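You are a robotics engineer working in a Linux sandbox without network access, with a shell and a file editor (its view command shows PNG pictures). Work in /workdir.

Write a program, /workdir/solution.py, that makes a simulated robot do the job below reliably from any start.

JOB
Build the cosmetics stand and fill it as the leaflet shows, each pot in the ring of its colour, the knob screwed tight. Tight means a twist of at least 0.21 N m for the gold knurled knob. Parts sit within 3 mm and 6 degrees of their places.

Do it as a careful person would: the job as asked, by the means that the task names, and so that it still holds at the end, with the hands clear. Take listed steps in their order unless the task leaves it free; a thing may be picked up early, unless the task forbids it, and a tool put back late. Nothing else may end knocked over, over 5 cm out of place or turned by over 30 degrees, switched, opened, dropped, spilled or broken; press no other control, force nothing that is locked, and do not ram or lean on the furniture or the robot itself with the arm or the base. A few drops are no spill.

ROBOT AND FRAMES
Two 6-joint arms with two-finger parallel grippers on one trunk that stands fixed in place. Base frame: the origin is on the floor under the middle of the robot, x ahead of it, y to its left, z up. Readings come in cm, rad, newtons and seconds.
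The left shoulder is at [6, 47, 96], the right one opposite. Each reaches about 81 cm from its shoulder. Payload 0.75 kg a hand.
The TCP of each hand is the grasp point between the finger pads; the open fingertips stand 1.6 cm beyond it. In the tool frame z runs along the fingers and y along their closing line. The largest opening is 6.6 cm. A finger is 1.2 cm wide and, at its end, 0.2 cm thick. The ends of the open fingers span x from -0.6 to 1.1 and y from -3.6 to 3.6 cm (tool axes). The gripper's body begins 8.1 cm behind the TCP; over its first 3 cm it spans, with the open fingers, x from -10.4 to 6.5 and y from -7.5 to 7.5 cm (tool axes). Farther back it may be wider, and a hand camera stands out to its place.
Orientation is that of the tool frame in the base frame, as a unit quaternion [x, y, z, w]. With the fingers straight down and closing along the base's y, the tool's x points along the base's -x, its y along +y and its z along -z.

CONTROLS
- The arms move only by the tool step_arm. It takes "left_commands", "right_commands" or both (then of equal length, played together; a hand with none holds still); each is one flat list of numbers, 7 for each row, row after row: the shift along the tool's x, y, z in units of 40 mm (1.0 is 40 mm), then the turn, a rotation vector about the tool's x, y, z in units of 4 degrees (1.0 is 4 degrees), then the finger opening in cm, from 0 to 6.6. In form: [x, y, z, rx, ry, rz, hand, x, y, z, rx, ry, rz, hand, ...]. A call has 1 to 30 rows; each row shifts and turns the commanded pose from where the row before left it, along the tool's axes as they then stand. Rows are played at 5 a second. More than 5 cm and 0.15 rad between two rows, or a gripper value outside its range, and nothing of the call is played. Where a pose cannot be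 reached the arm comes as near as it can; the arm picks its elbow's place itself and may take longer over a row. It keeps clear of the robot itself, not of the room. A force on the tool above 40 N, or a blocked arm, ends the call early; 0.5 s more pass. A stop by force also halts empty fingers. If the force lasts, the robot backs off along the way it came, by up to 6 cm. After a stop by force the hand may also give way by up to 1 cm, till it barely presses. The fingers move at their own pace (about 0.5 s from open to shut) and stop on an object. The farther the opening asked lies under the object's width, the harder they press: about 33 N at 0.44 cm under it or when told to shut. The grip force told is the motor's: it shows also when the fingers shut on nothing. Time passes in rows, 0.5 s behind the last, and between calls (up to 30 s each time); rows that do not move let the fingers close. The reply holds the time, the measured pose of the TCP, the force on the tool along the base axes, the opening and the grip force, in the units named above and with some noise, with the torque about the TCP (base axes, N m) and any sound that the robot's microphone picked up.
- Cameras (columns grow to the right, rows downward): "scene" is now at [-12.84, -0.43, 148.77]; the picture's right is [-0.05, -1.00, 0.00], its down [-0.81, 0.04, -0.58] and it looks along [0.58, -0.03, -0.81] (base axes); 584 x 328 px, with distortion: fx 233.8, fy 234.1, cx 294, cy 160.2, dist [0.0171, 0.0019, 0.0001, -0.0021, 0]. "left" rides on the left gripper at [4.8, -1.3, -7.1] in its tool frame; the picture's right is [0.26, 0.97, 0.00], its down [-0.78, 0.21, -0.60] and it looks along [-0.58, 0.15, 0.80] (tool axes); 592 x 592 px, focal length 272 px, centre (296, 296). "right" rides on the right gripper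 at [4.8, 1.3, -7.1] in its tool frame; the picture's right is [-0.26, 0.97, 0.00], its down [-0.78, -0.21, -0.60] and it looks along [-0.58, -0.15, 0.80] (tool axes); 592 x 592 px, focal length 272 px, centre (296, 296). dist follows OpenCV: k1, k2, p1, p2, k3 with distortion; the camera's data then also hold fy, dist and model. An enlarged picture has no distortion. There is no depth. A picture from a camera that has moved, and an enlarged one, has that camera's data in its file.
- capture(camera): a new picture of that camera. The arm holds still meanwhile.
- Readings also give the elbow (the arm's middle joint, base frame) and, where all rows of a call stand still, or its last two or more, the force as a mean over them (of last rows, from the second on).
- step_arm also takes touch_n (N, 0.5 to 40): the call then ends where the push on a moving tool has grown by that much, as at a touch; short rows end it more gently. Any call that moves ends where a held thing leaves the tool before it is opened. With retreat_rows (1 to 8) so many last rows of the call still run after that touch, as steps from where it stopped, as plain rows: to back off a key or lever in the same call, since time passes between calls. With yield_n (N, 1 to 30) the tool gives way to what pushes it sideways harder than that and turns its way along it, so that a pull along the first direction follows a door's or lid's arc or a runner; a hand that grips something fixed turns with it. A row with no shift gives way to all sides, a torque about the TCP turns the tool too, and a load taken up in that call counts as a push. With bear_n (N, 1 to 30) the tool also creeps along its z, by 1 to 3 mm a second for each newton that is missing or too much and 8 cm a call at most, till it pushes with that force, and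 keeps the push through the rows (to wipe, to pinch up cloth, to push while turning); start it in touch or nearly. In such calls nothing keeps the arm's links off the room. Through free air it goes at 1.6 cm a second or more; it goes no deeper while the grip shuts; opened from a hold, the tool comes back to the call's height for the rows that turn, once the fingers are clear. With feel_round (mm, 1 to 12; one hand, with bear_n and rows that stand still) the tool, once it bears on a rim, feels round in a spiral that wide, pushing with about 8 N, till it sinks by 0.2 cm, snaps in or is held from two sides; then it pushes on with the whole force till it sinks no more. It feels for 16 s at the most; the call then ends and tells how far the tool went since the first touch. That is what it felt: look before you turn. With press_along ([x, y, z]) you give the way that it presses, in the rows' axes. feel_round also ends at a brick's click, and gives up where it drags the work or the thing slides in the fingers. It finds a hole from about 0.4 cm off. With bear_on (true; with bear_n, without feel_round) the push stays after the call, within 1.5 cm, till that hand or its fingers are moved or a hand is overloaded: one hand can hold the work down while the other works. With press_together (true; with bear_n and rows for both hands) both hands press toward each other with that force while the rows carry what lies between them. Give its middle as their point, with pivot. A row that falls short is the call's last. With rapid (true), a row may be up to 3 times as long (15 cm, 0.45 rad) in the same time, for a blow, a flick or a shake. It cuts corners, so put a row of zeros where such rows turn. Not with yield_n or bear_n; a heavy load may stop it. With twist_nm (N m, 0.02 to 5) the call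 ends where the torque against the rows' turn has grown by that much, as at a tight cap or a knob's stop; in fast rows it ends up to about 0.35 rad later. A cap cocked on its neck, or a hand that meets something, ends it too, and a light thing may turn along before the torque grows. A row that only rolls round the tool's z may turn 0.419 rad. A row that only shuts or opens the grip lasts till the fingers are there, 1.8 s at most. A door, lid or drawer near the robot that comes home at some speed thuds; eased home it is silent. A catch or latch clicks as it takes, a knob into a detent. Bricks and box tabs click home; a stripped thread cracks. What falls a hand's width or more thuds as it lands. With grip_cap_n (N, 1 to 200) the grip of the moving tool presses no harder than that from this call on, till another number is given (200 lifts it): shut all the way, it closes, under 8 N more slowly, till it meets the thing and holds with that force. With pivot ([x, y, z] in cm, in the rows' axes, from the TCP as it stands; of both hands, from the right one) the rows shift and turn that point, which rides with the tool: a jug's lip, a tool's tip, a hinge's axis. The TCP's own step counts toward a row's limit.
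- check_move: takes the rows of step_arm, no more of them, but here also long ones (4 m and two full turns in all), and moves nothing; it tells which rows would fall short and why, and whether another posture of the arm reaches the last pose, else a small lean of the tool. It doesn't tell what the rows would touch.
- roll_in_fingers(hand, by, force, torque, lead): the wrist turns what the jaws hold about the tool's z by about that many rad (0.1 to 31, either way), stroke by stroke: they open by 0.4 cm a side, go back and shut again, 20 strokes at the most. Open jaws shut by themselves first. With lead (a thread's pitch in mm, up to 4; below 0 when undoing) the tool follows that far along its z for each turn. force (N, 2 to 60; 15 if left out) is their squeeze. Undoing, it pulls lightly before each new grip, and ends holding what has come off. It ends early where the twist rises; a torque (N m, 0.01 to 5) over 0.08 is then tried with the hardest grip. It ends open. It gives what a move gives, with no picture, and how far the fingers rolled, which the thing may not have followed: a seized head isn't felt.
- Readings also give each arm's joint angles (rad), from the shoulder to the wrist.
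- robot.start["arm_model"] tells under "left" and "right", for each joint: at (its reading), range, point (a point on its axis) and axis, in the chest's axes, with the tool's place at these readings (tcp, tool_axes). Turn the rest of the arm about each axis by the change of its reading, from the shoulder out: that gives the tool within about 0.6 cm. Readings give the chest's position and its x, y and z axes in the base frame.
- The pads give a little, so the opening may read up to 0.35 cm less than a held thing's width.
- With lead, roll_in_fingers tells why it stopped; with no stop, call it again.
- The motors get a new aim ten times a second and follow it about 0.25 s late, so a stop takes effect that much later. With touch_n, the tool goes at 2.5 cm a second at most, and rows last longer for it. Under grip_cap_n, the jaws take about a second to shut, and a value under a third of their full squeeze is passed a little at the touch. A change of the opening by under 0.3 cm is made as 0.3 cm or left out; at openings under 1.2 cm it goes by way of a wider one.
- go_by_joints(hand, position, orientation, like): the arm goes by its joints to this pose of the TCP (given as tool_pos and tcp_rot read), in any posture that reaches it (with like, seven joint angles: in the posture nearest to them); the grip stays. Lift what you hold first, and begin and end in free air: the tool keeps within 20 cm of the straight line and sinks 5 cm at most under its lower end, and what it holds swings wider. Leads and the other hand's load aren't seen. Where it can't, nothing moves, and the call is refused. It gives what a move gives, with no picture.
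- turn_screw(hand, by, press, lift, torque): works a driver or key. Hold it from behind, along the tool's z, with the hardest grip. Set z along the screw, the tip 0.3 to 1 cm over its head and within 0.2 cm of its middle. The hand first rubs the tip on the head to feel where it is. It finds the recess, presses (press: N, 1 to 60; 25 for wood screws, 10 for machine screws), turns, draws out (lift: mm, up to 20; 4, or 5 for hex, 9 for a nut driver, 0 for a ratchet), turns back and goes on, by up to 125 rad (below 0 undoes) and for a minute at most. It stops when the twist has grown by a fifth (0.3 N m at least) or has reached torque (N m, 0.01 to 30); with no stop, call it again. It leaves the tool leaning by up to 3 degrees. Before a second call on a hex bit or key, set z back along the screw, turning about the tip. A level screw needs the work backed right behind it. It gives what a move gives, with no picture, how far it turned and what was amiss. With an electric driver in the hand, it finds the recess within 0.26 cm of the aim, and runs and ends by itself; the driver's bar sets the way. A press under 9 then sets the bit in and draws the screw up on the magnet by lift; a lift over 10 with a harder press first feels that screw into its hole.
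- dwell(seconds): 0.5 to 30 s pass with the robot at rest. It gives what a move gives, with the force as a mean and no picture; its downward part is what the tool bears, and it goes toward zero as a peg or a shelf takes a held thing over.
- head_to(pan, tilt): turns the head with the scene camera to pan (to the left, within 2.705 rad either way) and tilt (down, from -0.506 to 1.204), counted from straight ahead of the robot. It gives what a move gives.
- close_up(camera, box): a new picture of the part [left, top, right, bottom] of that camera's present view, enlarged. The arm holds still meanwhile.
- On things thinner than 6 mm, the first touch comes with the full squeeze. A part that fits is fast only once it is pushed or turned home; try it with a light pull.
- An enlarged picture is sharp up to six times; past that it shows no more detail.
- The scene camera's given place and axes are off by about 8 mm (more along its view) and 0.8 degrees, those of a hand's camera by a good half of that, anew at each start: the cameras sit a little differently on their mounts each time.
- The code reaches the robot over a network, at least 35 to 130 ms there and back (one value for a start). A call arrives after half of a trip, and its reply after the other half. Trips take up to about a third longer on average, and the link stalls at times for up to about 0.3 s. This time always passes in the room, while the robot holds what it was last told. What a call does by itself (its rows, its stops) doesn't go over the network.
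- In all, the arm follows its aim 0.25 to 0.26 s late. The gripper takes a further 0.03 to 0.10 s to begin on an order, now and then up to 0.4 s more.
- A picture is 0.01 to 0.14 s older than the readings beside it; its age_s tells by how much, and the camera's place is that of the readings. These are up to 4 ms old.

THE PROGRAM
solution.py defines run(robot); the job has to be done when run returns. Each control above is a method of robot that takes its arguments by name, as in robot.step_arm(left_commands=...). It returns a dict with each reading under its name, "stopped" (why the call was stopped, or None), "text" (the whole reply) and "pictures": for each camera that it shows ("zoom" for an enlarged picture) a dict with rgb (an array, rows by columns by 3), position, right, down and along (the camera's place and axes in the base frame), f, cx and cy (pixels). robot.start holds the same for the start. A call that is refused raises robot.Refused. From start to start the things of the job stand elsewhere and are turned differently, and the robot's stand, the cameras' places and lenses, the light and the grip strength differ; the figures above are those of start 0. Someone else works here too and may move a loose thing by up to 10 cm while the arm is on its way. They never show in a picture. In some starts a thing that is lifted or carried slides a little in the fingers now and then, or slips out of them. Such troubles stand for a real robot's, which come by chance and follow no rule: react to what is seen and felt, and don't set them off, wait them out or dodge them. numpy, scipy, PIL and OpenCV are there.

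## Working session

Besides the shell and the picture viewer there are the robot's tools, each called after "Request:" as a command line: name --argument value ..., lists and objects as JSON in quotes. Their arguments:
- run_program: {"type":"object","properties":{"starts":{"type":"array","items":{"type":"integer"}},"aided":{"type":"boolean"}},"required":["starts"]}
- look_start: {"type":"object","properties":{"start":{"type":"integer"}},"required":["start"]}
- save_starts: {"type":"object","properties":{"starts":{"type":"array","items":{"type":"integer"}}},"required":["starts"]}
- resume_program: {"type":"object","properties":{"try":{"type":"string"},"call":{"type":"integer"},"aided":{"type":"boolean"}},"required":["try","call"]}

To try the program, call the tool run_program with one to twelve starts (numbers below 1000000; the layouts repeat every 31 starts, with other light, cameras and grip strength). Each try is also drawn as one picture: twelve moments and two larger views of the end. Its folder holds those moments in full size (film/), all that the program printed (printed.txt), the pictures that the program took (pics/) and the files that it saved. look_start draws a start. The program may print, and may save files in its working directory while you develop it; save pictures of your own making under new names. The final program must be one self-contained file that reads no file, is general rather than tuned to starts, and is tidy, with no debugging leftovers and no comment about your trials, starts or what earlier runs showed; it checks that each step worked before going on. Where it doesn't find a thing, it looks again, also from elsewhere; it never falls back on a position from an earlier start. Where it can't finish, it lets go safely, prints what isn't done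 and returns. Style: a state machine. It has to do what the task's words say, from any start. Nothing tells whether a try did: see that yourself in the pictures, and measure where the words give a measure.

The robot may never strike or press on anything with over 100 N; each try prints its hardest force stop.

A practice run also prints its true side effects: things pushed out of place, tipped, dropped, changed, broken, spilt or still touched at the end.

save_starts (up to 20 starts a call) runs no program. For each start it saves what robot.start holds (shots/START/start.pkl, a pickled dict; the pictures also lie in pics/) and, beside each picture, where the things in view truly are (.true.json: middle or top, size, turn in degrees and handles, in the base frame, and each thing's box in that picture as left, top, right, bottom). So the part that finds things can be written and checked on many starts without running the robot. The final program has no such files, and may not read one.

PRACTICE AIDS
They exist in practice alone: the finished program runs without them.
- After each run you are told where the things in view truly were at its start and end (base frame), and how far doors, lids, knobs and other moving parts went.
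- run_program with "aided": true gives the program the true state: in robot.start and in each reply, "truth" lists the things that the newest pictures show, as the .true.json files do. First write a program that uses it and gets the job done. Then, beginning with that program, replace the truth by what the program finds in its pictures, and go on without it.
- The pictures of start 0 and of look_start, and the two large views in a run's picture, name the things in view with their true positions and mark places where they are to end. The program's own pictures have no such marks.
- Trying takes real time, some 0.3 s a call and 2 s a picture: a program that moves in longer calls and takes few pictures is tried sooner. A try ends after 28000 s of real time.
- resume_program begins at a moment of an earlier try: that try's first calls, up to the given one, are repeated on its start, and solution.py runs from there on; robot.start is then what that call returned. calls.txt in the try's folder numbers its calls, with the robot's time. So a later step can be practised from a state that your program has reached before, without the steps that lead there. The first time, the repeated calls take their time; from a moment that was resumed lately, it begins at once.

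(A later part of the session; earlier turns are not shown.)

```bash
cd /workdir; cat src/h_plan.py
```

```text
# ------------------------------------------------------------------ planning

@dataclass(eq=False)
class Visit:
    """How an arm takes a part up from a pose, or leaves it there."""
    arm: Arm
    grip: Grip
    place: np.ndarray     # the part's pose, turned about its axis to suit the grip
    rise: float           # the loaded hand goes this far straight up from there, or comes down by it
    back: np.ndarray      # the empty hand goes this way from there, or comes by it
    opening: float
    cost: float

    @property
    def tool(self):
        return self.place @ self.grip.tool

    @property
    def near(self):
        return shift(*self.back) @ self.tool

    @property
    def above(self):
        return shift(z=self.rise) @ self.tool


@dataclass(eq=False)
class Move:
    """A thing's way from one pose to another in one grip: onto the stand, or else onto the mat."""
    thing: Thing
    pick: Visit
    put: Visit
    onto_stand: bool

    @property
    def cost(self):
        return self.pick.grip.cost + 2 * self.thing.failures[self.pick.grip] + self.pick.cost + self.put.cost


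def cheapest(options):
    return min(filter(None, options), key=lambda option: option.cost, default=None)


def line(tool, move, spacing=2.0):
    """Poses along a straight shift."""
    return np.array([shift(*part) @ tool for part in np.linspace(0 * move, move, int(norm(move) / spacing) + 2)])


class Planner:
    """Finds grips, moves and routes in the world as it is known."""

    LEAST_GAP, GOOD_GAP, ROUTE_GAP, STAND_GAP = 0.2, 0.75, 1.5, 3.0
    APPROACHES, GATE, LIFT = (7.0, 4.5), 2.2, 4.0

    def __init__(self, world, arms, picks=None):
        self.world, self.arms, self.picks = world, arms, {} if picks is None else picks

    def solids(self, arm, *without):
        parked = [(Shape(other.bulk(other.park, Arm.OPEN)), np.eye(4)) for other in self.arms if other is not arm]
        return self.world.solids(without) + parked

    @staticmethod
    def gap(arm, postures, opening, solids, load=()):
        return World.clearance(np.concatenate([arm.bulk(q, opening, load) for q in postures]), solids)

    @staticmethod
    def strain(arm, tools, spare=0.5):
        """How awkward each tool pose is: far out, with a twisted wrist or with one finger under the other."""
        q, span = arm.posture(tools), np.linalg.norm(arm.wrist(tools), axis=-1)
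        cost = 0.2 * (span - 54).clip(0) + np.abs(q) @ (0, 0, 0, 0.5, 0, 0.3) + 10 * np.abs(tools[..., 2, 1])
        return np.where(arm.reaches(tools, spare), cost + 5 * ~arm.reaches(tools, 0.5), np.inf)

    def way_in(self, arm, grip, place, rise, solids, body, loaded):
        """The best way for the empty hand to a part (its body) and away, given the gap that the loaded hand has."""
        tool, options = place @ grip.tool, []
        for way, room in product((-tool[:3, 2], UP), (1.6, 0.8)):
            back = next((way * far for far in self.APPROACHES if arm.reaches(line(tool, way * far)).all()), None)
            if back is not None:
                opening = min(grip.width + room, Arm.OPEN)
                gap = min(loaded, self.gap(arm, arm.posture(line(tool, back)), opening, solids + body))
                if gap > self.LEAST_GAP:
                    cost = 4 * max(self.GOOD_GAP - gap, 0) + 0.4 * (self.APPROACHES[0] - norm(back))
                    options.append(Visit(arm, grip, place, rise, back, opening, cost))
                if gap > min(self.GOOD_GAP, loaded - 0.02):
                    break
        return cheapest(options)

    def visit(self, arm, thing, grip, place, rise, spare=0.5):
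        """The best way for an arm to hold a part at a place with this grip, or None."""
        places, best, solids = place @ thing.kind.turns, None, self.solids(arm, thing)
        tools = places @ grip.tool
        strains = np.maximum(self.strain(arm, tools, spare), self.strain(arm, shift(z=rise) @ tools, spare))
        for k in np.argsort(strains):
            if strains[k] >= (best.cost - 0.2 if best else np.inf):
                break
            loaded = self.gap(arm, arm.posture(line(tools[k], UP * rise)), grip.width, solids)
            if loaded > self.LEAST_GAP:
                option = self.way_in(arm, grip, places[k], rise, solids, [(thing.kind.shape, places[k])], loaded)
                if option:
                    option.cost += strains[k]
                    best = cheapest([best, option])
        return best

    def pick(self, arm, thing, grip):
        if (arm, thing, grip) not in self.picks:
            clear = MAT + thing.kind.guides[0].top + self.GATE - thing.pose[2, 3]
            rise = max(clear, self.LIFT) if thing in self.world.strays else self.LIFT
            self.picks[arm, thing, grip] = self.visit(arm, thing, grip, thing.pose, rise, spare=0.05)
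        return self.picks[arm, thing, grip]

    def put(self, arm, thing, grip, seat):
        """The best way to a seat on the stand; the knob needs an upright tool to be turned."""
        if thing.kind is KNOB and lean_of(grip.tool) < 172 * DEG:
            return None
        place = shift(z=thing.kind.drop) @ self.world.foot.pose @ seat
        return self.visit(arm, thing, grip, place, thing.kind.depth - thing.kind.drop + self.GATE)

    def move(self, thing, put, onto_stand):
        """The best move of a thing, given what finds the way to its goal for an arm and a grip."""
        best = None
        for grip, arm in product(thing.kind.grips, self.arms):
            if not best or grip.cost < best.cost - 1:
                pick = self.pick(arm, thing, grip)
                goal = pick and put(arm, grip)
                if goal:
                    best = cheapest([best, Move(thing, pick, goal, onto_stand)])
        return best

    def onto_stand(self, things):
        """For each free seat that can be served, the best move of one of the things to it."""
        moves = []
        for kind in dict.fromkeys(thing.kind for thing in things):
            alike = [thing for thing in things if thing.kind is kind]
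            for seat in self.world.seats(kind):
                put = cache(lambda arm, grip: self.put(arm, alike[0], grip, seat))
                moves.append(cheapest(self.move(thing, put, True) for thing in alike))
        return list(filter(None, moves))

    # ---- moving the stand

    def distances(self, spots):
        return np.array([np.linalg.norm((spots - arm.base[:3, 3])[:, :2], axis=1) for arm in self.arms])

    def room(self, spots, *without):
        """How much room the stand would have all round at these places."""
        return np.linalg.norm((spots[:, None] - self.world.clutter(*without))[..., :2], axis=2).min(1) - FOOT.radius

    def open_spots(self, *without):
        """The places to which the stand can go straight, and what speaks against each."""
        here, world = self.world.foot.pose[:3, 3], self.world
        grid = level_grid(np.arange(-9, 7.6, 1.5), np.arange(-30, 30.1, 1.5), 0).reshape(-1, 3)
        spots = np.r_[[here], apply(world.mat, grid)]
        points = (world.clutter(*without) - here)[:, :2]
        ways = (spots - here)[:, None, :2]
        along = ((points * ways).sum(2) / ((ways ** 2).sum(2) + 1e-9)).clip(0, 1)
        gaps = np.linalg.norm(points - along[..., None] * ways, axis=2)
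        spots = spots[(gaps > np.minimum(FOOT.radius + 1.5, np.linalg.norm(points, axis=1) - 0.05)).all(1)]
        return spots, 0.05 * np.linalg.norm(spots - here, axis=1) - self.room(spots, *without).clip(max=self.STAND_GAP)

    def stand_spots(self, *without):
        """Of the open places for the stand: the best for both arms, and the best for each."""
        spots, toll = self.open_spots(*without)
        far = self.distances(spots)
        return [spots[np.argmin(cost + toll)] for cost in (far.max(0).clip(56), *np.abs(far - 48.5))]

    def side_spots(self):
        """The open places that lie nearest to some points all round the stand."""
        spots, toll = self.open_spots()
        around = self.world.foot.pose[:3, 3] + [turn[:3, 0] * radius for turn in TURNS[::3] for radius in (4, 9)]
        return [spots[np.argmin(np.linalg.norm(spots - point, axis=1) + toll)] for point in around]

    def roomy_spot(self):
        """A place close to the stand's own at which it has room all round, and stays well on the mat."""
        moves = level_grid(np.arange(-1.2, 1.3, 0.6), np.arange(-1.2, 1.3, 0.6), 0).reshape(-1, 3)
        spots = self.world.foot.pose[:3, 3] + moves
        over_edge = np.array([self.world.off_mat(spot)[0] + 6 for spot in spots]).clip(0)
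        room = self.room(spots).clip(max=self.STAND_GAP)
        return spots[np.argmin(0.4 * np.linalg.norm(moves, axis=1) + over_edge - room)]

    def stand_move(self, options, rise):
        """The first free one of some moves of the stand, each an arm, a grip and the places along the way."""
        foot = self.world.foot
        for arm, grip, places in [] if self.world.strays else options:
            room, solids = self.room(places[:, :3, 3]), self.solids(arm, foot)
            if room.min() > min(1.2, room[0] - 0.1):
                loaded = self.gap(arm, arm.posture(places @ grip.tool), grip.width, solids)
                ends = []
                for place in places[[0, -1]]:
                    stand = [(shape, place @ inverse(places[0]) @ foot.pose @ m) for shape, m in self.world.stand()]
                    ends.append(self.way_in(arm, grip, place, rise, solids, stand, loaded))
                if all(ends):
                    return Move(foot, *ends, False)
        return None

    def haul(self, goal, lifters=()):
        """A move of the stand by its post; an arm that is not a lifter carries it by its waist and its wrist alone."""
        ends, options = np.array([self.world.foot.pose, goal]), []
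        rise, spare = (3.4, 0.5) if self.world.is_light else (1.9, 2.5)
        turns = np.array([spin(a * DEG) for a in range(0, 360, 4)])
        for grip, arm in product(FOOT.grips, self.arms):
            tools = shift(z=rise) @ ends[:, None] @ turns @ grip.tool
            stretch = 0.0 if arm in lifters else np.ptp(np.linalg.norm(arm.wrist(tools), axis=-1), axis=0)
            cost = grip.cost + 2 * self.world.foot.failures[grip] + self.strain(arm, tools).max(0) + 2 * stretch
            cost[(stretch > 0.6) | ~arm.reaches(tools, spare).all(0)] = np.inf
            for k in np.argsort(cost)[:3]:
                if cost[k] < np.inf:
                    path = np.array([arm.arc(*tools[:, k], share) for share in np.linspace(0, 1, 11)])
                    q = arm.posture(path)
                    if arm.reaches(path, 0.5).all() and np.abs(np.diff(q, axis=0)).max() < 0.8 and q[:, 4].min() > 0.5:
                        options.append((cost[k], arm, grip, shift(z=-rise) @ path @ inverse(grip.tool)))
        return self.stand_move((option[1:] for option in sorted(options, key=lambda option: option[0])), rise)

    def swings(self, goal):
        """The poses on the way to a goal to which a turn of one arm's waist brings the stand."""
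        here = self.world.foot.pose[:3, 3]
        for share, arm in product((1, 0.6), self.arms):
            waist = arm.base[:3, 3]
            spot = waist + rot_z(share * (bearing(goal[:3, 3] - waist) - bearing(here - waist))) @ (here - waist)
            if norm(spot - goal[:3, 3]) < norm(here - goal[:3, 3]) - 1:
                yield pose(goal[:3, :3], spot)

    def push(self, goal):
        """A move of the stand by a push on its rim."""
        here = self.world.foot.pose
        way = (goal - here)[:3, 3]
        path = line(here @ spin(bearing(way) - yaw_of(here)), way)
        options = [(grip.cost + 2 * self.world.foot.failures[grip] + self.strain(arm, path @ grip.tool).max(),
                    arm, grip, path) for grip, arm in product(PUSHES, self.arms)]
        return self.stand_move((option[1:] for option in sorted(options, key=lambda option: option[0])
                                if option[0] < np.inf), 0)

    def toward(self, goal):
        """A move of the stand to a pose, or else part of the way there; a heavy stand is first turned, then pushed."""
        here = self.world.foot.pose
        goals = [blend(here, goal, share) for share in (1, 0.8, 0.65, 0.5, 0.4, 0.3)]
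        if self.world.is_light:
            far = self.distances(here[None, :3, 3])[:, 0]
            lifters = [arm for arm, distance in zip(self.arms, far) if distance < 70 - 2.5 * self.world.load]
            moves = chain((self.haul(goal, lifters) for goal in chain(goals, self.swings(goal))),
                          (self.haul(goal, self.arms) for goal in goals if len(lifters) < 2))
        elif apart(here, goal)[1] > 0.1:
            spots = self.roomy_spot(), here[:3, 3]
            moves = (self.haul(pose(goal[:3, :3], spot)) for goal, spot in product(goals, spots))
        else:
            moves = map(self.push, goals)
        return next(filter(None, moves), None)

    def gain(self, *without):
        """How much nearer to the farther arm the stand could come, if some things were not in its way."""
        now, then = self.distances(np.array([self.world.foot.pose[:3, 3], self.stand_spots(*without)[0]])).max(0)
        return now - then

    def forward(self, things):
        """Moves that bring the stand to where both arms reach it best, or clear its way there."""
        world = self.world
        if self.gain() > 2.5:
            yield self.toward(pose(world.foot.pose[:3, :3], self.stand_spots()[0]))
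        if self.gain(*world.loose) > 2.5:
            spot = self.stand_spots(*world.loose)[0]
            blocking = [t for t in world.loose if t.pose is not None and t.kind not in (DIVIDER, WASHER)
                        and norm((t.pose[:3, 3] - spot)[:2]) < FOOT.radius + 1.5 + t.kind.radius]
            yield cheapest(self.onto_stand([thing for thing in things if thing in blocking]))
            for thing in blocking if world.seated(COLUMN) else []:
                clear = FOOT.radius + 4 + thing.kind.radius
                yield self.aside(thing, lambda then: norm(thing.pose[:3, 3] - spot) > clear)

    def other_stand(self, worth, spots, turns=(0,)):
        """A move of the stand toward the pose that is worth the most to a planner that sees it there, if anything."""
        here, options = self.world.foot.pose, []
        places = [(spot, turns, 0.3) for spot in np.unique(spots, axis=0) if norm(spot - here[:3, 3]) > 2]
        for spot, angles, toll in [(self.roomy_spot(), list(filter(None, turns)), 0.0)] + places:
            picks = {}
            for turn in angles:
                goal = pose(rot_z(turn) @ here[:3, :3], spot)
                value = worth(Planner(self.world.with_foot_at(goal), self.arms, picks))
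                if value > 0:
                    options.append((0.3 * abs(turn) + 0.01 * apart(here, goal)[0] + toll - value, goal))
        options.sort(key=lambda option: option[0])
        return next(filter(None, (self.toward(goal) for _, goal in options)), None)

    # ---- setting a part down elsewhere

    def rests(self, thing, may_lie):
        """Free poses on or before the mat, well within an arm's reach: upright, or lying with the top away from it."""
        world, kind = self.world, thing.kind
        if kind is WASHER:
            return []
        size = max(kind.radius, kind.height / 2 * may_lie)
        edge = MAT_HALF - max(kind.radius, kind.height / 2) - 1
        grid = level_grid(np.linspace(-edge[0], edge[0], 9), np.linspace(-edge[1], edge[1], 25), 0)
        if size < 2.2:
            grid = np.r_[grid, grid[:1] * (0, 1, 0) + (-MAT_HALF[0] - 3.3, 0, TABLE - MAT)]
        spots = apply(world.mat, grid.reshape(-1, 3))
        room = np.linalg.norm((spots[:, None] - world.clutter(thing))[..., :2], axis=2).min(1)
        room = np.minimum(room, world.PLATFORM.distance(spots - world.platform[:3, 3]) - 3)
        room = np.minimum(room, np.linalg.norm(spots - world.foot.pose[:3, 3], axis=1) - FOOT.radius) - size
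        far, upright, lying = self.distances(spots), [p for p in world.holders(kind) if not world.crowded(kind, p)], []
        for arm, distance in zip(self.arms, far):
            for cost in (np.abs(distance - 48), np.maximum(distance + 12, far.max(0)), np.abs(distance - 38)):
                cost = np.where(room > 2.5, cost - 2 * room.clip(max=7), np.inf)
                for _ in range(2):
                    k = cost.argmin()
                    if cost[k] < np.inf:
                        upright += [pose(rot_z(a), spots[k]) for a in ([0, 0.5, 1.0] if kind.folds else [0])]
                        for a in bearing(spots[k] - arm.base[:3, 3]) + np.array([0, 1.3, -1.3]):
                            rot = rot_z(a) @ rot_y(np.pi / 2)
                            lying.append(pose(rot, spots[k] + UP * kind.radius - rot @ UP * kind.height / 2))
                    cost[np.linalg.norm(spots - spots[k], axis=1) < 6] = np.inf
        return upright + (lying if may_lie and kind.can_lie else [])

    def aside(self, thing, helps, may_lie=True):
        """A move of a thing to a place on the mat from which it helps, as judged by a planner that sees it there."""
        start = thing.pose
        for rest in self.rests(thing, may_lie and lean_of(thing.pose) > 1):
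            move = self.move(thing, lambda arm, grip: self.visit(arm, thing, grip, rest, self.LIFT), False)
            if move:
                thing.pose = rest
                helped = helps(Planner(self.world, self.arms))
                thing.pose = start
                if helped:
                    return move
        return None

    def stand_up(self, thing):
        return self.aside(thing, lambda then: then.can_pick(thing), False)

    def relay(self, thing, stops):
        """The first move of a thing that gets onto the stand by way of at most so many stops on the mat."""
        return self.aside(thing, lambda then: then.onto_stand([thing]) or stops > 1 and then.relay(thing, stops - 1))

    def from_hand(self, move, grip, may_seat):
        """A new goal for a part that is held in this grip: a seat if it may have one, or else a place on the mat."""
        world, thing, arm = self.world, move.thing, move.pick.arm
        seats = world.seats(thing.kind) if may_seat and thing in world.due() else []
        options = [(put, True) for put in [cheapest(self.put(arm, thing, grip, seat) for seat in seats)]]
        rests = [move.pick.place] * (not thing.kind.can_lie and thing.kind is not WASHER) + self.rests(thing, True)
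        for put, onto_stand in chain(options, ((self.visit(arm, thing, grip, r, self.LIFT), False) for r in rests)):
            if put and self.route(arm, arm.joints, arm.posture(put.above), grip.width, thing, inverse(grip.tool)):
                return Move(thing, move.pick, put, onto_stand)
        return None

    # ---- what to do next

    def can_pick(self, thing):
        return any(self.pick(arm, thing, grip) for grip, arm in product(thing.kind.grips, self.arms))

    def can_put(self, thing):
        return any(self.put(arm, thing, grip, seat)
                   for seat, grip, arm in product(self.world.seats(thing.kind), thing.kind.grips[:4], self.arms))

    def merit(self, things):
        return sum(1 - 0.08 * move.cost for move in self.onto_stand(things))

    def neighbours(self, thing):
        others = [t for t in self.world.loose if t is not thing and t.pose is not None]
        return sorted(others, key=lambda t: apart(t.pose, thing.pose)[0])[:3]

    def next_moves(self, things):
        """Moves that bring one of the things nearer to its seat, the better ones first; None for those that fail."""
        if self.world.is_light:
            yield from self.forward(things)
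        yield from sorted(self.onto_stand(things), key=lambda move: move.cost)
        kind, free = things[0].kind, [thing for thing in things if self.can_pick(thing)]
        standing = [thing for thing in free if lean_of(thing.pose) < 1]
        turns = np.arange(-180, 181, 30).clip(-170, 170) * DEG if kind.folds or kind in (*POTS, LIPSTICK) else [0]

        def progress(then):
            return (sum(map(then.can_pick, things)) - len(free) + then.can_put(things[0]) - self.can_put(things[0])
                    + then.merit(things))

        if standing:
            yield self.other_stand(lambda then: then.merit(standing), self.stand_spots(), turns)
        for thing in free:
            if thing not in standing:
                yield self.stand_up(thing)
                yield self.aside(thing, lambda then: then.onto_stand([thing]) or then.stand_up(thing))
            if self.can_put(thing):
                yield self.relay(thing, 1)
                yield self.relay(thing, 2)
            else:
                yield self.other_stand(lambda then: then.can_put(thing), self.stand_spots(), turns)
        for thing in things:
            for other in self.neighbours(thing):
                yield self.aside(other, lambda then: then.can_pick(thing) and (
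                    thing not in free or then.onto_stand([thing])))
        yield self.other_stand(progress, self.side_spots())
        for other in self.neighbours(self.world.foot):
            yield self.aside(other, lambda then: then.other_stand(progress, then.stand_spots(), turns))

    # ---- routes

    def route(self, arm, start, goal, opening, thing=None, hold=None):
        """Postures that take an arm, with what it holds, up from its place, over the parts and down again."""
        solids = self.solids(arm, thing)
        above = solids + [(World.LAYER, self.world.mat)]
        load = np.insert(apply(hold, thing.kind.outline), 3, 0.2, axis=1) if thing else ()

        def length(*postures):
            return np.linalg.norm(np.diff(postures, axis=0) * (60, 60, 40, 20, 25, 15), axis=1).sum()

        def gap(a, b, among):
            return self.gap(arm, np.linspace(a, b, int(length(a, b) / 2.5) + 2), opening, among, load)

        def ways_up(q, shifts):
            tool, least, found = arm.tool(q), min(gap(q, q, solids) - 0.2, self.ROUTE_GAP), []
            for move in shifts:
                raised = shift(*rot_z(q[0]) @ move) @ tool
                p = arm.posture(raised)
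                if (not any(move) or arm.reaches(raised)) and gap(p, p, above) > self.ROUTE_GAP:
                    found.append((p, cache(lambda p=p: gap(q, p, solids) > least)))
            return found

        for shifts in (((0, -3, -8), (0,), (0, 4, 8, 13, 19, 26)), ((0, -5, -14), (-8, 0, 8), (0, 7, 15))):
            ends = product(ways_up(start, product(*shifts)), ways_up(goal, product(*shifts)))
            routes = [([start, a, *via, b, goal], free_a, free_b)
                      for (a, free_a), (b, free_b) in ends for via in ([], [arm.park])]
            for postures, free_a, free_b in sorted(routes, key=lambda route: length(*route[0])):
                over = zip(postures[1:-2], postures[2:-1])
                if free_a() and free_b() and all(gap(a, b, above) > self.ROUTE_GAP for a, b in over):
                    return [b for a, b in zip(postures, postures[1:]) if length(a, b) > 0.1] or [goal]
        return None

    def has_routes(self, move):
        """Whether the arm finds its ways to a move's start, and on from there."""
        pick, put, arm = move.pick, move.put, move.pick.arm
        near, lifted, gate = arm.posture(np.array([pick.near, pick.above, put.above]))
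        return bool(self.route(arm, arm.park, near, pick.opening) and (
            move.thing is self.world.foot
            or self.route(arm, lifted, gate, pick.grip.width, move.thing, inverse(pick.grip.tool))))

    def next_move(self, things):
        return next((move for move in self.next_moves(things) if move and self.has_routes(move)), None)
```

```bash
cd /workdir; cat src/c_parts.py
```

```text
# ------------------------------------------------------------------ the parts
# A part's frame stands at the middle of its base, with z up its axis.

TABLE, MAT = 74.0, 75.0
MAT_HALF = np.array([15.45, 38.95])
RACKS = np.array([(8.6, y, 0) for y in (-15.0, -19.0, -23.0, -27.0)])
RACK_HEIGHT = 1.5
RAILS = np.array([-2.2, 16.0, 0.7])
RING_CIRCLE, SOCKET_CIRCLE = 5.7, 5.0
PLATE, SQUARE_TOP, POST_TOP = 0.99, 10.19, 20.58
DIVIDER_MIDDLE = 5.24
FINGERTIP = 1.6


def diagonal(k, radius):
    return rot_z((k + 0.5) * np.pi / 2)[:2, 0] * radius


def add_pan(s, inner, outer, plate, rim, under=0.0, bore=0.0):
    s.tube(bore, outer - under, 0, plate, outline=False)
    s.tube(inner, outer, under, rim)
    for r, z in ((outer, rim), (inner, rim), (inner, max(plate, 0.5)), (outer, under)):
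        s.circle(r, z)


def add_ring(s, inner, outer, low, high, at=(0, 0), chamfer=0.1):
    s.tube(inner, outer, low, high - chamfer, at)
    s.tube(inner + chamfer, outer, low, high, at, outline=False)
    for r, z in ((outer, high), (outer, low), (inner, low), (inner + chamfer, high), (inner, high - chamfer)):
        s.circle(r, z, at)


def add_square_hub(s, low, high):
    s.box((-1.3, -1.3, low), (1.3, 1.3, high))
    s.square(0.655, high)


def ring_points(k):
    """Points on top of one of the foot's coloured rings."""
    a = np.linspace(0, 2 * np.pi, 40)
    return np.c_[diagonal(k, RING_CIRCLE) + 2.27 * np.c_[np.cos(a), np.sin(a)], np.full(40, 1.59)]


def pan_shape():
    """What of the foot looks the same however it is turned."""
    s = Shape()
    add_pan(s, 9.2, 9.5, PLATE, 2.08, 0.28)
    return s


def foot_shape():
    s = pan_shape()
    for k in range(4):
        add_ring(s, 2.064, 2.4, PLATE, 1.59, diagonal(k, RING_CIRCLE))
        for side in (1, -1):
            s.box((8.32, side * 0.255, PLATE), (9.12, side * 0.54, 1.96), k, "top side")
    s.box((-0.478, -0.478, PLATE), (0.478, 0.478, SQUARE_TOP))
    s.tube(0, 0.426, SQUARE_TOP, 18.59)
    s.tube(0, 0.398, 18.59, POST_TOP - 0.13)
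    s.tube(0, 0.3, 18.59, POST_TOP, outline=False)
    for r, z in ((0.426, 18.59), (0.398, POST_TOP - 0.13), (0.3, POST_TOP)):
        s.circle(r, z)
    s.paint("white", (2.0, PLATE), (9.0, PLATE))
    return s


def column_shape():
    s = Shape()
    add_square_hub(s, 0, 7.0)
    for k in range(4):
        for side in (1, -1):
            s.box((1.3, side * 0.244, 0), (1.99, side * 0.549, 7.0), k)
    s.paint("white", (0.85, 7.0), (1.2, 7.0))
    return s


def pot_shape(colour):
    s = Shape()
    s.tube(0, 2.0, 0, 4.08)
    s.tube(0, 1.85, 0, 4.2, outline=False)
    for r, z in ((2.0, 0.05), (2.0, 1.0), (2.0, 2.32), (2.0, 2.87), (1.85, 4.2)):
        s.circle(r, z)
    s.paint(colour, (0.5, 4.2), (1.8, 4.2))
    s.paint(colour, (2.0, 2.5), (2.0, 4.0))
    return s


def divider_shape():
    s = Shape()
    s.box((-3.8, -0.2, 0), (3.8, 0.2, 6.0))
    s.paints.append(("pale", np.array(list(product(np.linspace(-3.3, 3.3, 7), (-0.2, 0.2), (3.5, 4.5, 5.5, 6.0))))))
    return s


def tray_shape():
    s = Shape()
    add_pan(s, 6.93, 7.2, 0.5, 1.0, 0.2, 0.6)
    for k in range(4):
        add_ring(s, 1.04, 1.345, 0.5, 2.1, diagonal(k, SOCKET_CIRCLE))
    add_square_hub(s, 0.5, 2.6)
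    s.paint("white", (2.0, 0.5), (6.8, 0.5))
    return s


def lipstick_shape():
    s = Shape()
    s.tube(0, 1.0, 0, 7.1)
    s.tube(0, 0.89, 0, 7.2, outline=False)
    for r, z in ((1.0, 0), (1.0, 2.6), (0.89, 7.2)):
        s.circle(r, z)
    s.paint("gold", (1.0, 0.2), (1.0, 2.4))
    s.paint("red", (1.0, 2.8), (1.0, 7.1))
    return s


def spacer_shape():
    s = Shape()
    add_ring(s, 0.47, 1.1, 0, 6.6)
    s.paint("gold", (1.1, 0.1), (1.1, 6.5))
    return s


def washer_shape():
    s = Shape()
    add_ring(s, 0.44, 1.2, 0, 0.4, chamfer=0.07)
    s.paint("white", (0.65, 0.4), (1.05, 0.4))
    return s


def dish_shape():
    s = Shape()
    add_pan(s, 5.045, 5.305, 0.39, 1.39, 0.48, 0.47)
    add_ring(s, 0.47, 1.3, 0.39, 1.59)
    s.paint("pink", (1.7, 0.6), (4.85, 0.6))
    return s


def knob_shape():
    s = Shape()
    s.tube(0, 1.0, 0, 1.0)
    s.tube(0, 1.5, 1.0, 2.2)
    s.tube(0, 1.1, 2.2, 2.6, outline=False)
    for r, z in ((1.0, 0), (1.5, 1.0), (1.5, 2.2), (1.1, 2.6)):
        s.circle(r, z)
    s.paint("gold", (1.5, 1.05), (1.5, 2.15))
    s.paint("gold", (1.45, 2.25), (0.9, 2.6))
    return s


def mat_shape():
    s = Shape()
    s.box((*-MAT_HALF, TABLE - MAT), (*MAT_HALF, 0), edges="top")
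    return s


def racks_shape():
    """The dividers' racks, in the mat's frame."""
    s = Shape()
    for middle, y, _ in RACKS:
        for x in (middle - 2.65, middle + 2.65):
            for side in (1, -1):
                s.box((x - 0.55, y + side * 0.25, 0), (x + 0.55, y + side * 0.55, RACK_HEIGHT), edges="")
    return s


def rails_shape():
    """The rails that bear the washer, in its frame."""
    s = Shape()
    for side in (1, -1):
        s.box((side * 0.55, -1.9, -RAILS[2]), (side * 0.85, 1.9, 0), edges="")
    return s


def block(a, b):
    s = Shape()
    s.box(a, b, edges="")
    return s


def room_shapes():
    """The table, the walls of its alcove and the room that the leaflet takes, in the mat's frame."""
    return [block((-22.5, -62, -9), (49, 62, TABLE - MAT)), block((-22.5, -75, -9), (60, -61.5, 150)),
            block((-60, 61.5, -9), (60, 75, 150)), block((21, -36, -1), (49, 24, 30))]


def platform_shape():
    """The robot's own platform, in the base frame."""
    return block((-30, -60, 70), (17.5, 60, 83))


@dataclass(eq=False)
class Grip:
    """A way to hold a part: the tool's pose in the part's frame, and the part's width there."""
    tool: np.ndarray
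    width: float
    cost: float


def grips(width, height, bite, tilts, x=0.0, about=0.0, roll=0.0, cost=0.0):
    """Grips that cross the part's axis at a height, a bite behind the fingertips; the first tilt is the best."""
    return [Grip(shift(x, 0, height) @ spin(about * DEG) @ pose(rot_y(np.pi - t * DEG)) @ spin(roll * DEG)
                 @ shift(z=bite - FINGERTIP), width, cost + 0.3 * k) for k, t in enumerate(tilts)]


def flat_on_pads(hold):
    """The nearest pose in the tool's frame in which a part's middle plane lies between the pads."""
    across = hold[:3, 1] * np.sign(hold[1, 1])
    return pose(turn_onto(across, (0, 1, 0)) @ hold[:3, :3], hold[:3, 3] * (1, 0, 1))


@dataclass
class Guide:
    """What a part enters on its way down to its seat."""
    top: float            # its height over the foot's base
    x: float = 0.0        # where on its x axis the part enters it
    room: float = 0.0     # how far along that axis the part keeps from its seat meanwhile


@dataclass(eq=False)
class Kind:
    name: str
    shape: Shape
    folds: int            # turns about its axis that leave it the same; 0 for a round part
    colour: str
    patch: tuple          # the height and the radius of what has that colour
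    level: float          # the height of its seat on the stand
    guides: list
    grips: list
    can_lie: bool = False
    drop: float = 0.0     # how far over its seat it is let go
    squeeze: float = 200  # the hardest grip, in N, that it is given
    play: tuple = (0.07, 0.07, 0.4)   # how near the hand has to bring it over a guide

    @property
    def radius(self):
        return float(self.shape.bounds[1, 0])

    @property
    def half_width(self):
        return float(self.shape.bounds[1, 1])

    @property
    def height(self):
        return float(self.shape.bounds[1, 2])

    @property
    def middle(self):
        return UP * min(self.height / 2, self.patch[0])

    @property
    def turns(self):
        return TURNS[::len(TURNS) // (self.folds or len(TURNS))]

    @property
    def depth(self):
        """How far it goes down from the first guide to its seat."""
        return self.guides[0].top - self.level

    @property
    def misses(self):
        """Poses, in its seat's frame, in which one of its ends stands beside its guide."""
        return [shift(guide.x) @ spin(turn) @ shift(-guide.x)
                for guide in self.guides if guide.x for turn in (-7 * DEG, 7 * DEG)]

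    @cached_property
    def outline(self):
        """Some points all over it."""
        return self.shape.marks[::max(len(self.shape.marks) // 110, 1), :3]

    def turned_like(self, place, other):
        """A pose that is the same as place to this part, turned about its axis to be nearest to another."""
        turn = yaw_of(inverse(place) @ other)
        return place @ spin(turn - wrap(turn, 2 * np.pi / self.folds) if self.folds else turn)


TURNS = np.array([spin(a * DEG) for a in range(0, 360, 15)])
LYING = (55, 45, 62, -45, -55, 75, 90, -90, 110, -110, 125, -125)
ROUND_POST, SQUARE_POST = Guide(POST_TOP), Guide(SQUARE_TOP)
RING, SOCKET, GROOVE, LUGS = Guide(1.59), Guide(10.09), Guide(7.99, -3.5, 0.05), Guide(2.08, 3.5, -0.2)
FOOT = Kind("foot", foot_shape(), 4, "white", (1.0, 8.0), 0, [],
            grips(0.8, 19.2, 1.3, (30, 15, 45, 0, 58)) + grips(0.8, 20.2, 0.5, (15, 0, 30, 45), cost=2))
PUSHES = [grip for about in (0, 25, -25, 50, -50)
          for grip in grips(0.0, 0.95, 0.0, (40, 50, 30, 60), x=-10.6, about=about, cost=abs(about) / 50)]
COLUMN = Kind("column", column_shape(), 4, "white", (7.0, 1.6), PLATE, [ROUND_POST, SQUARE_POST],
              grips(3.98, 5.5, 1.6, (57, 65, 73)) + grips(3.68, 5.5, 1.9, (57, 65, 73), about=45, cost=1.5)
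              + grips(3.98, 5.5, 1.2, (30,) + LYING, cost=3) + grips(3.68, 5.5, 1.9, (48,), about=45, cost=4), True)
POTS = [Kind(f"{colour} pot", pot_shape(colour), 0, colour, (3.8, 1.9), PLATE, [RING],
             grips(4.0, 3.2, 1.2, (30, 20, 42, 10, 52)) + grips(4.0, 2.7, 0.8, LYING, cost=2)
             + [grips(4.2, 2.1, 0.8, (90,), roll=roll, cost=6)[0] for roll in (90, -90)], True, squeeze=3.5)
        for colour in ("blue", "purple", "green", "yellow")]
DIVIDER = Kind("divider", divider_shape(), 2, "pink", (6.0, 1.0), PLATE, [GROOVE, LUGS],
               grips(0.4, 4.9, 1.4, (40, 50, 32, 60), x=-1.8) + grips(0.4, 5.1, 1.2, (40, 50, 60), x=-2.7, cost=2),
               play=(0.07, 0.025, 0.4))
TRAY = Kind("tray", tray_shape(), 4, "white", (0.5, 6.0), 7.99, [ROUND_POST, SQUARE_POST],
            grips(2.6, 1.95, 0.9, (35, 42, 28, 50)))
LIPSTICK = Kind("lipstick", lipstick_shape(), 0, "red", (4.9, 1.6), 8.49, [SOCKET],
                grips(2.0, 5.8, 1.3, (35, 25, 45, 12, 55, 65)) + grips(2.0, 5.2, 0.45, LYING, cost=2), True, squeeze=12)
SPACER = Kind("spacer", spacer_shape(), 0, "gold", (3.3, 1.8), 10.59, [ROUND_POST],
              grips(2.2, 5.5, 1.3, (35, 45, 25, 55, 65, 75)) + grips(2.2, 5.0, 0.5, LYING, cost=2), True)
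DISH = Kind("dish", dish_shape(), 0, "pink", (0.6, 4.8), 17.19, [ROUND_POST],
            grips(2.6, 1.4, 0.45, (28, 20, 36, 45, 52)))
WASHER = Kind("washer", washer_shape(), 0, "white", (0.4, 1.1), 18.79, [ROUND_POST],
              grips(2.4, 0.2, 0.3, (20, 10, 30, 40)), drop=0.7)
KNOB = Kind("knob", knob_shape(), 0, "gold", (1.8, 1.4), 19.19, [ROUND_POST],
            grips(3.0, 1.6, 0.9, (0,)) + grips(3.0, 1.6, 0.7, (30, 42), cost=1)
            + grips(3.0, 1.8, 0.6, (52, 48), cost=2), drop=0.8)
LEAFLET = [[COLUMN], POTS, [DIVIDER] * 4, [TRAY], [LIPSTICK] * 4, [SPACER], [DISH], [WASHER], [KNOB]]
```

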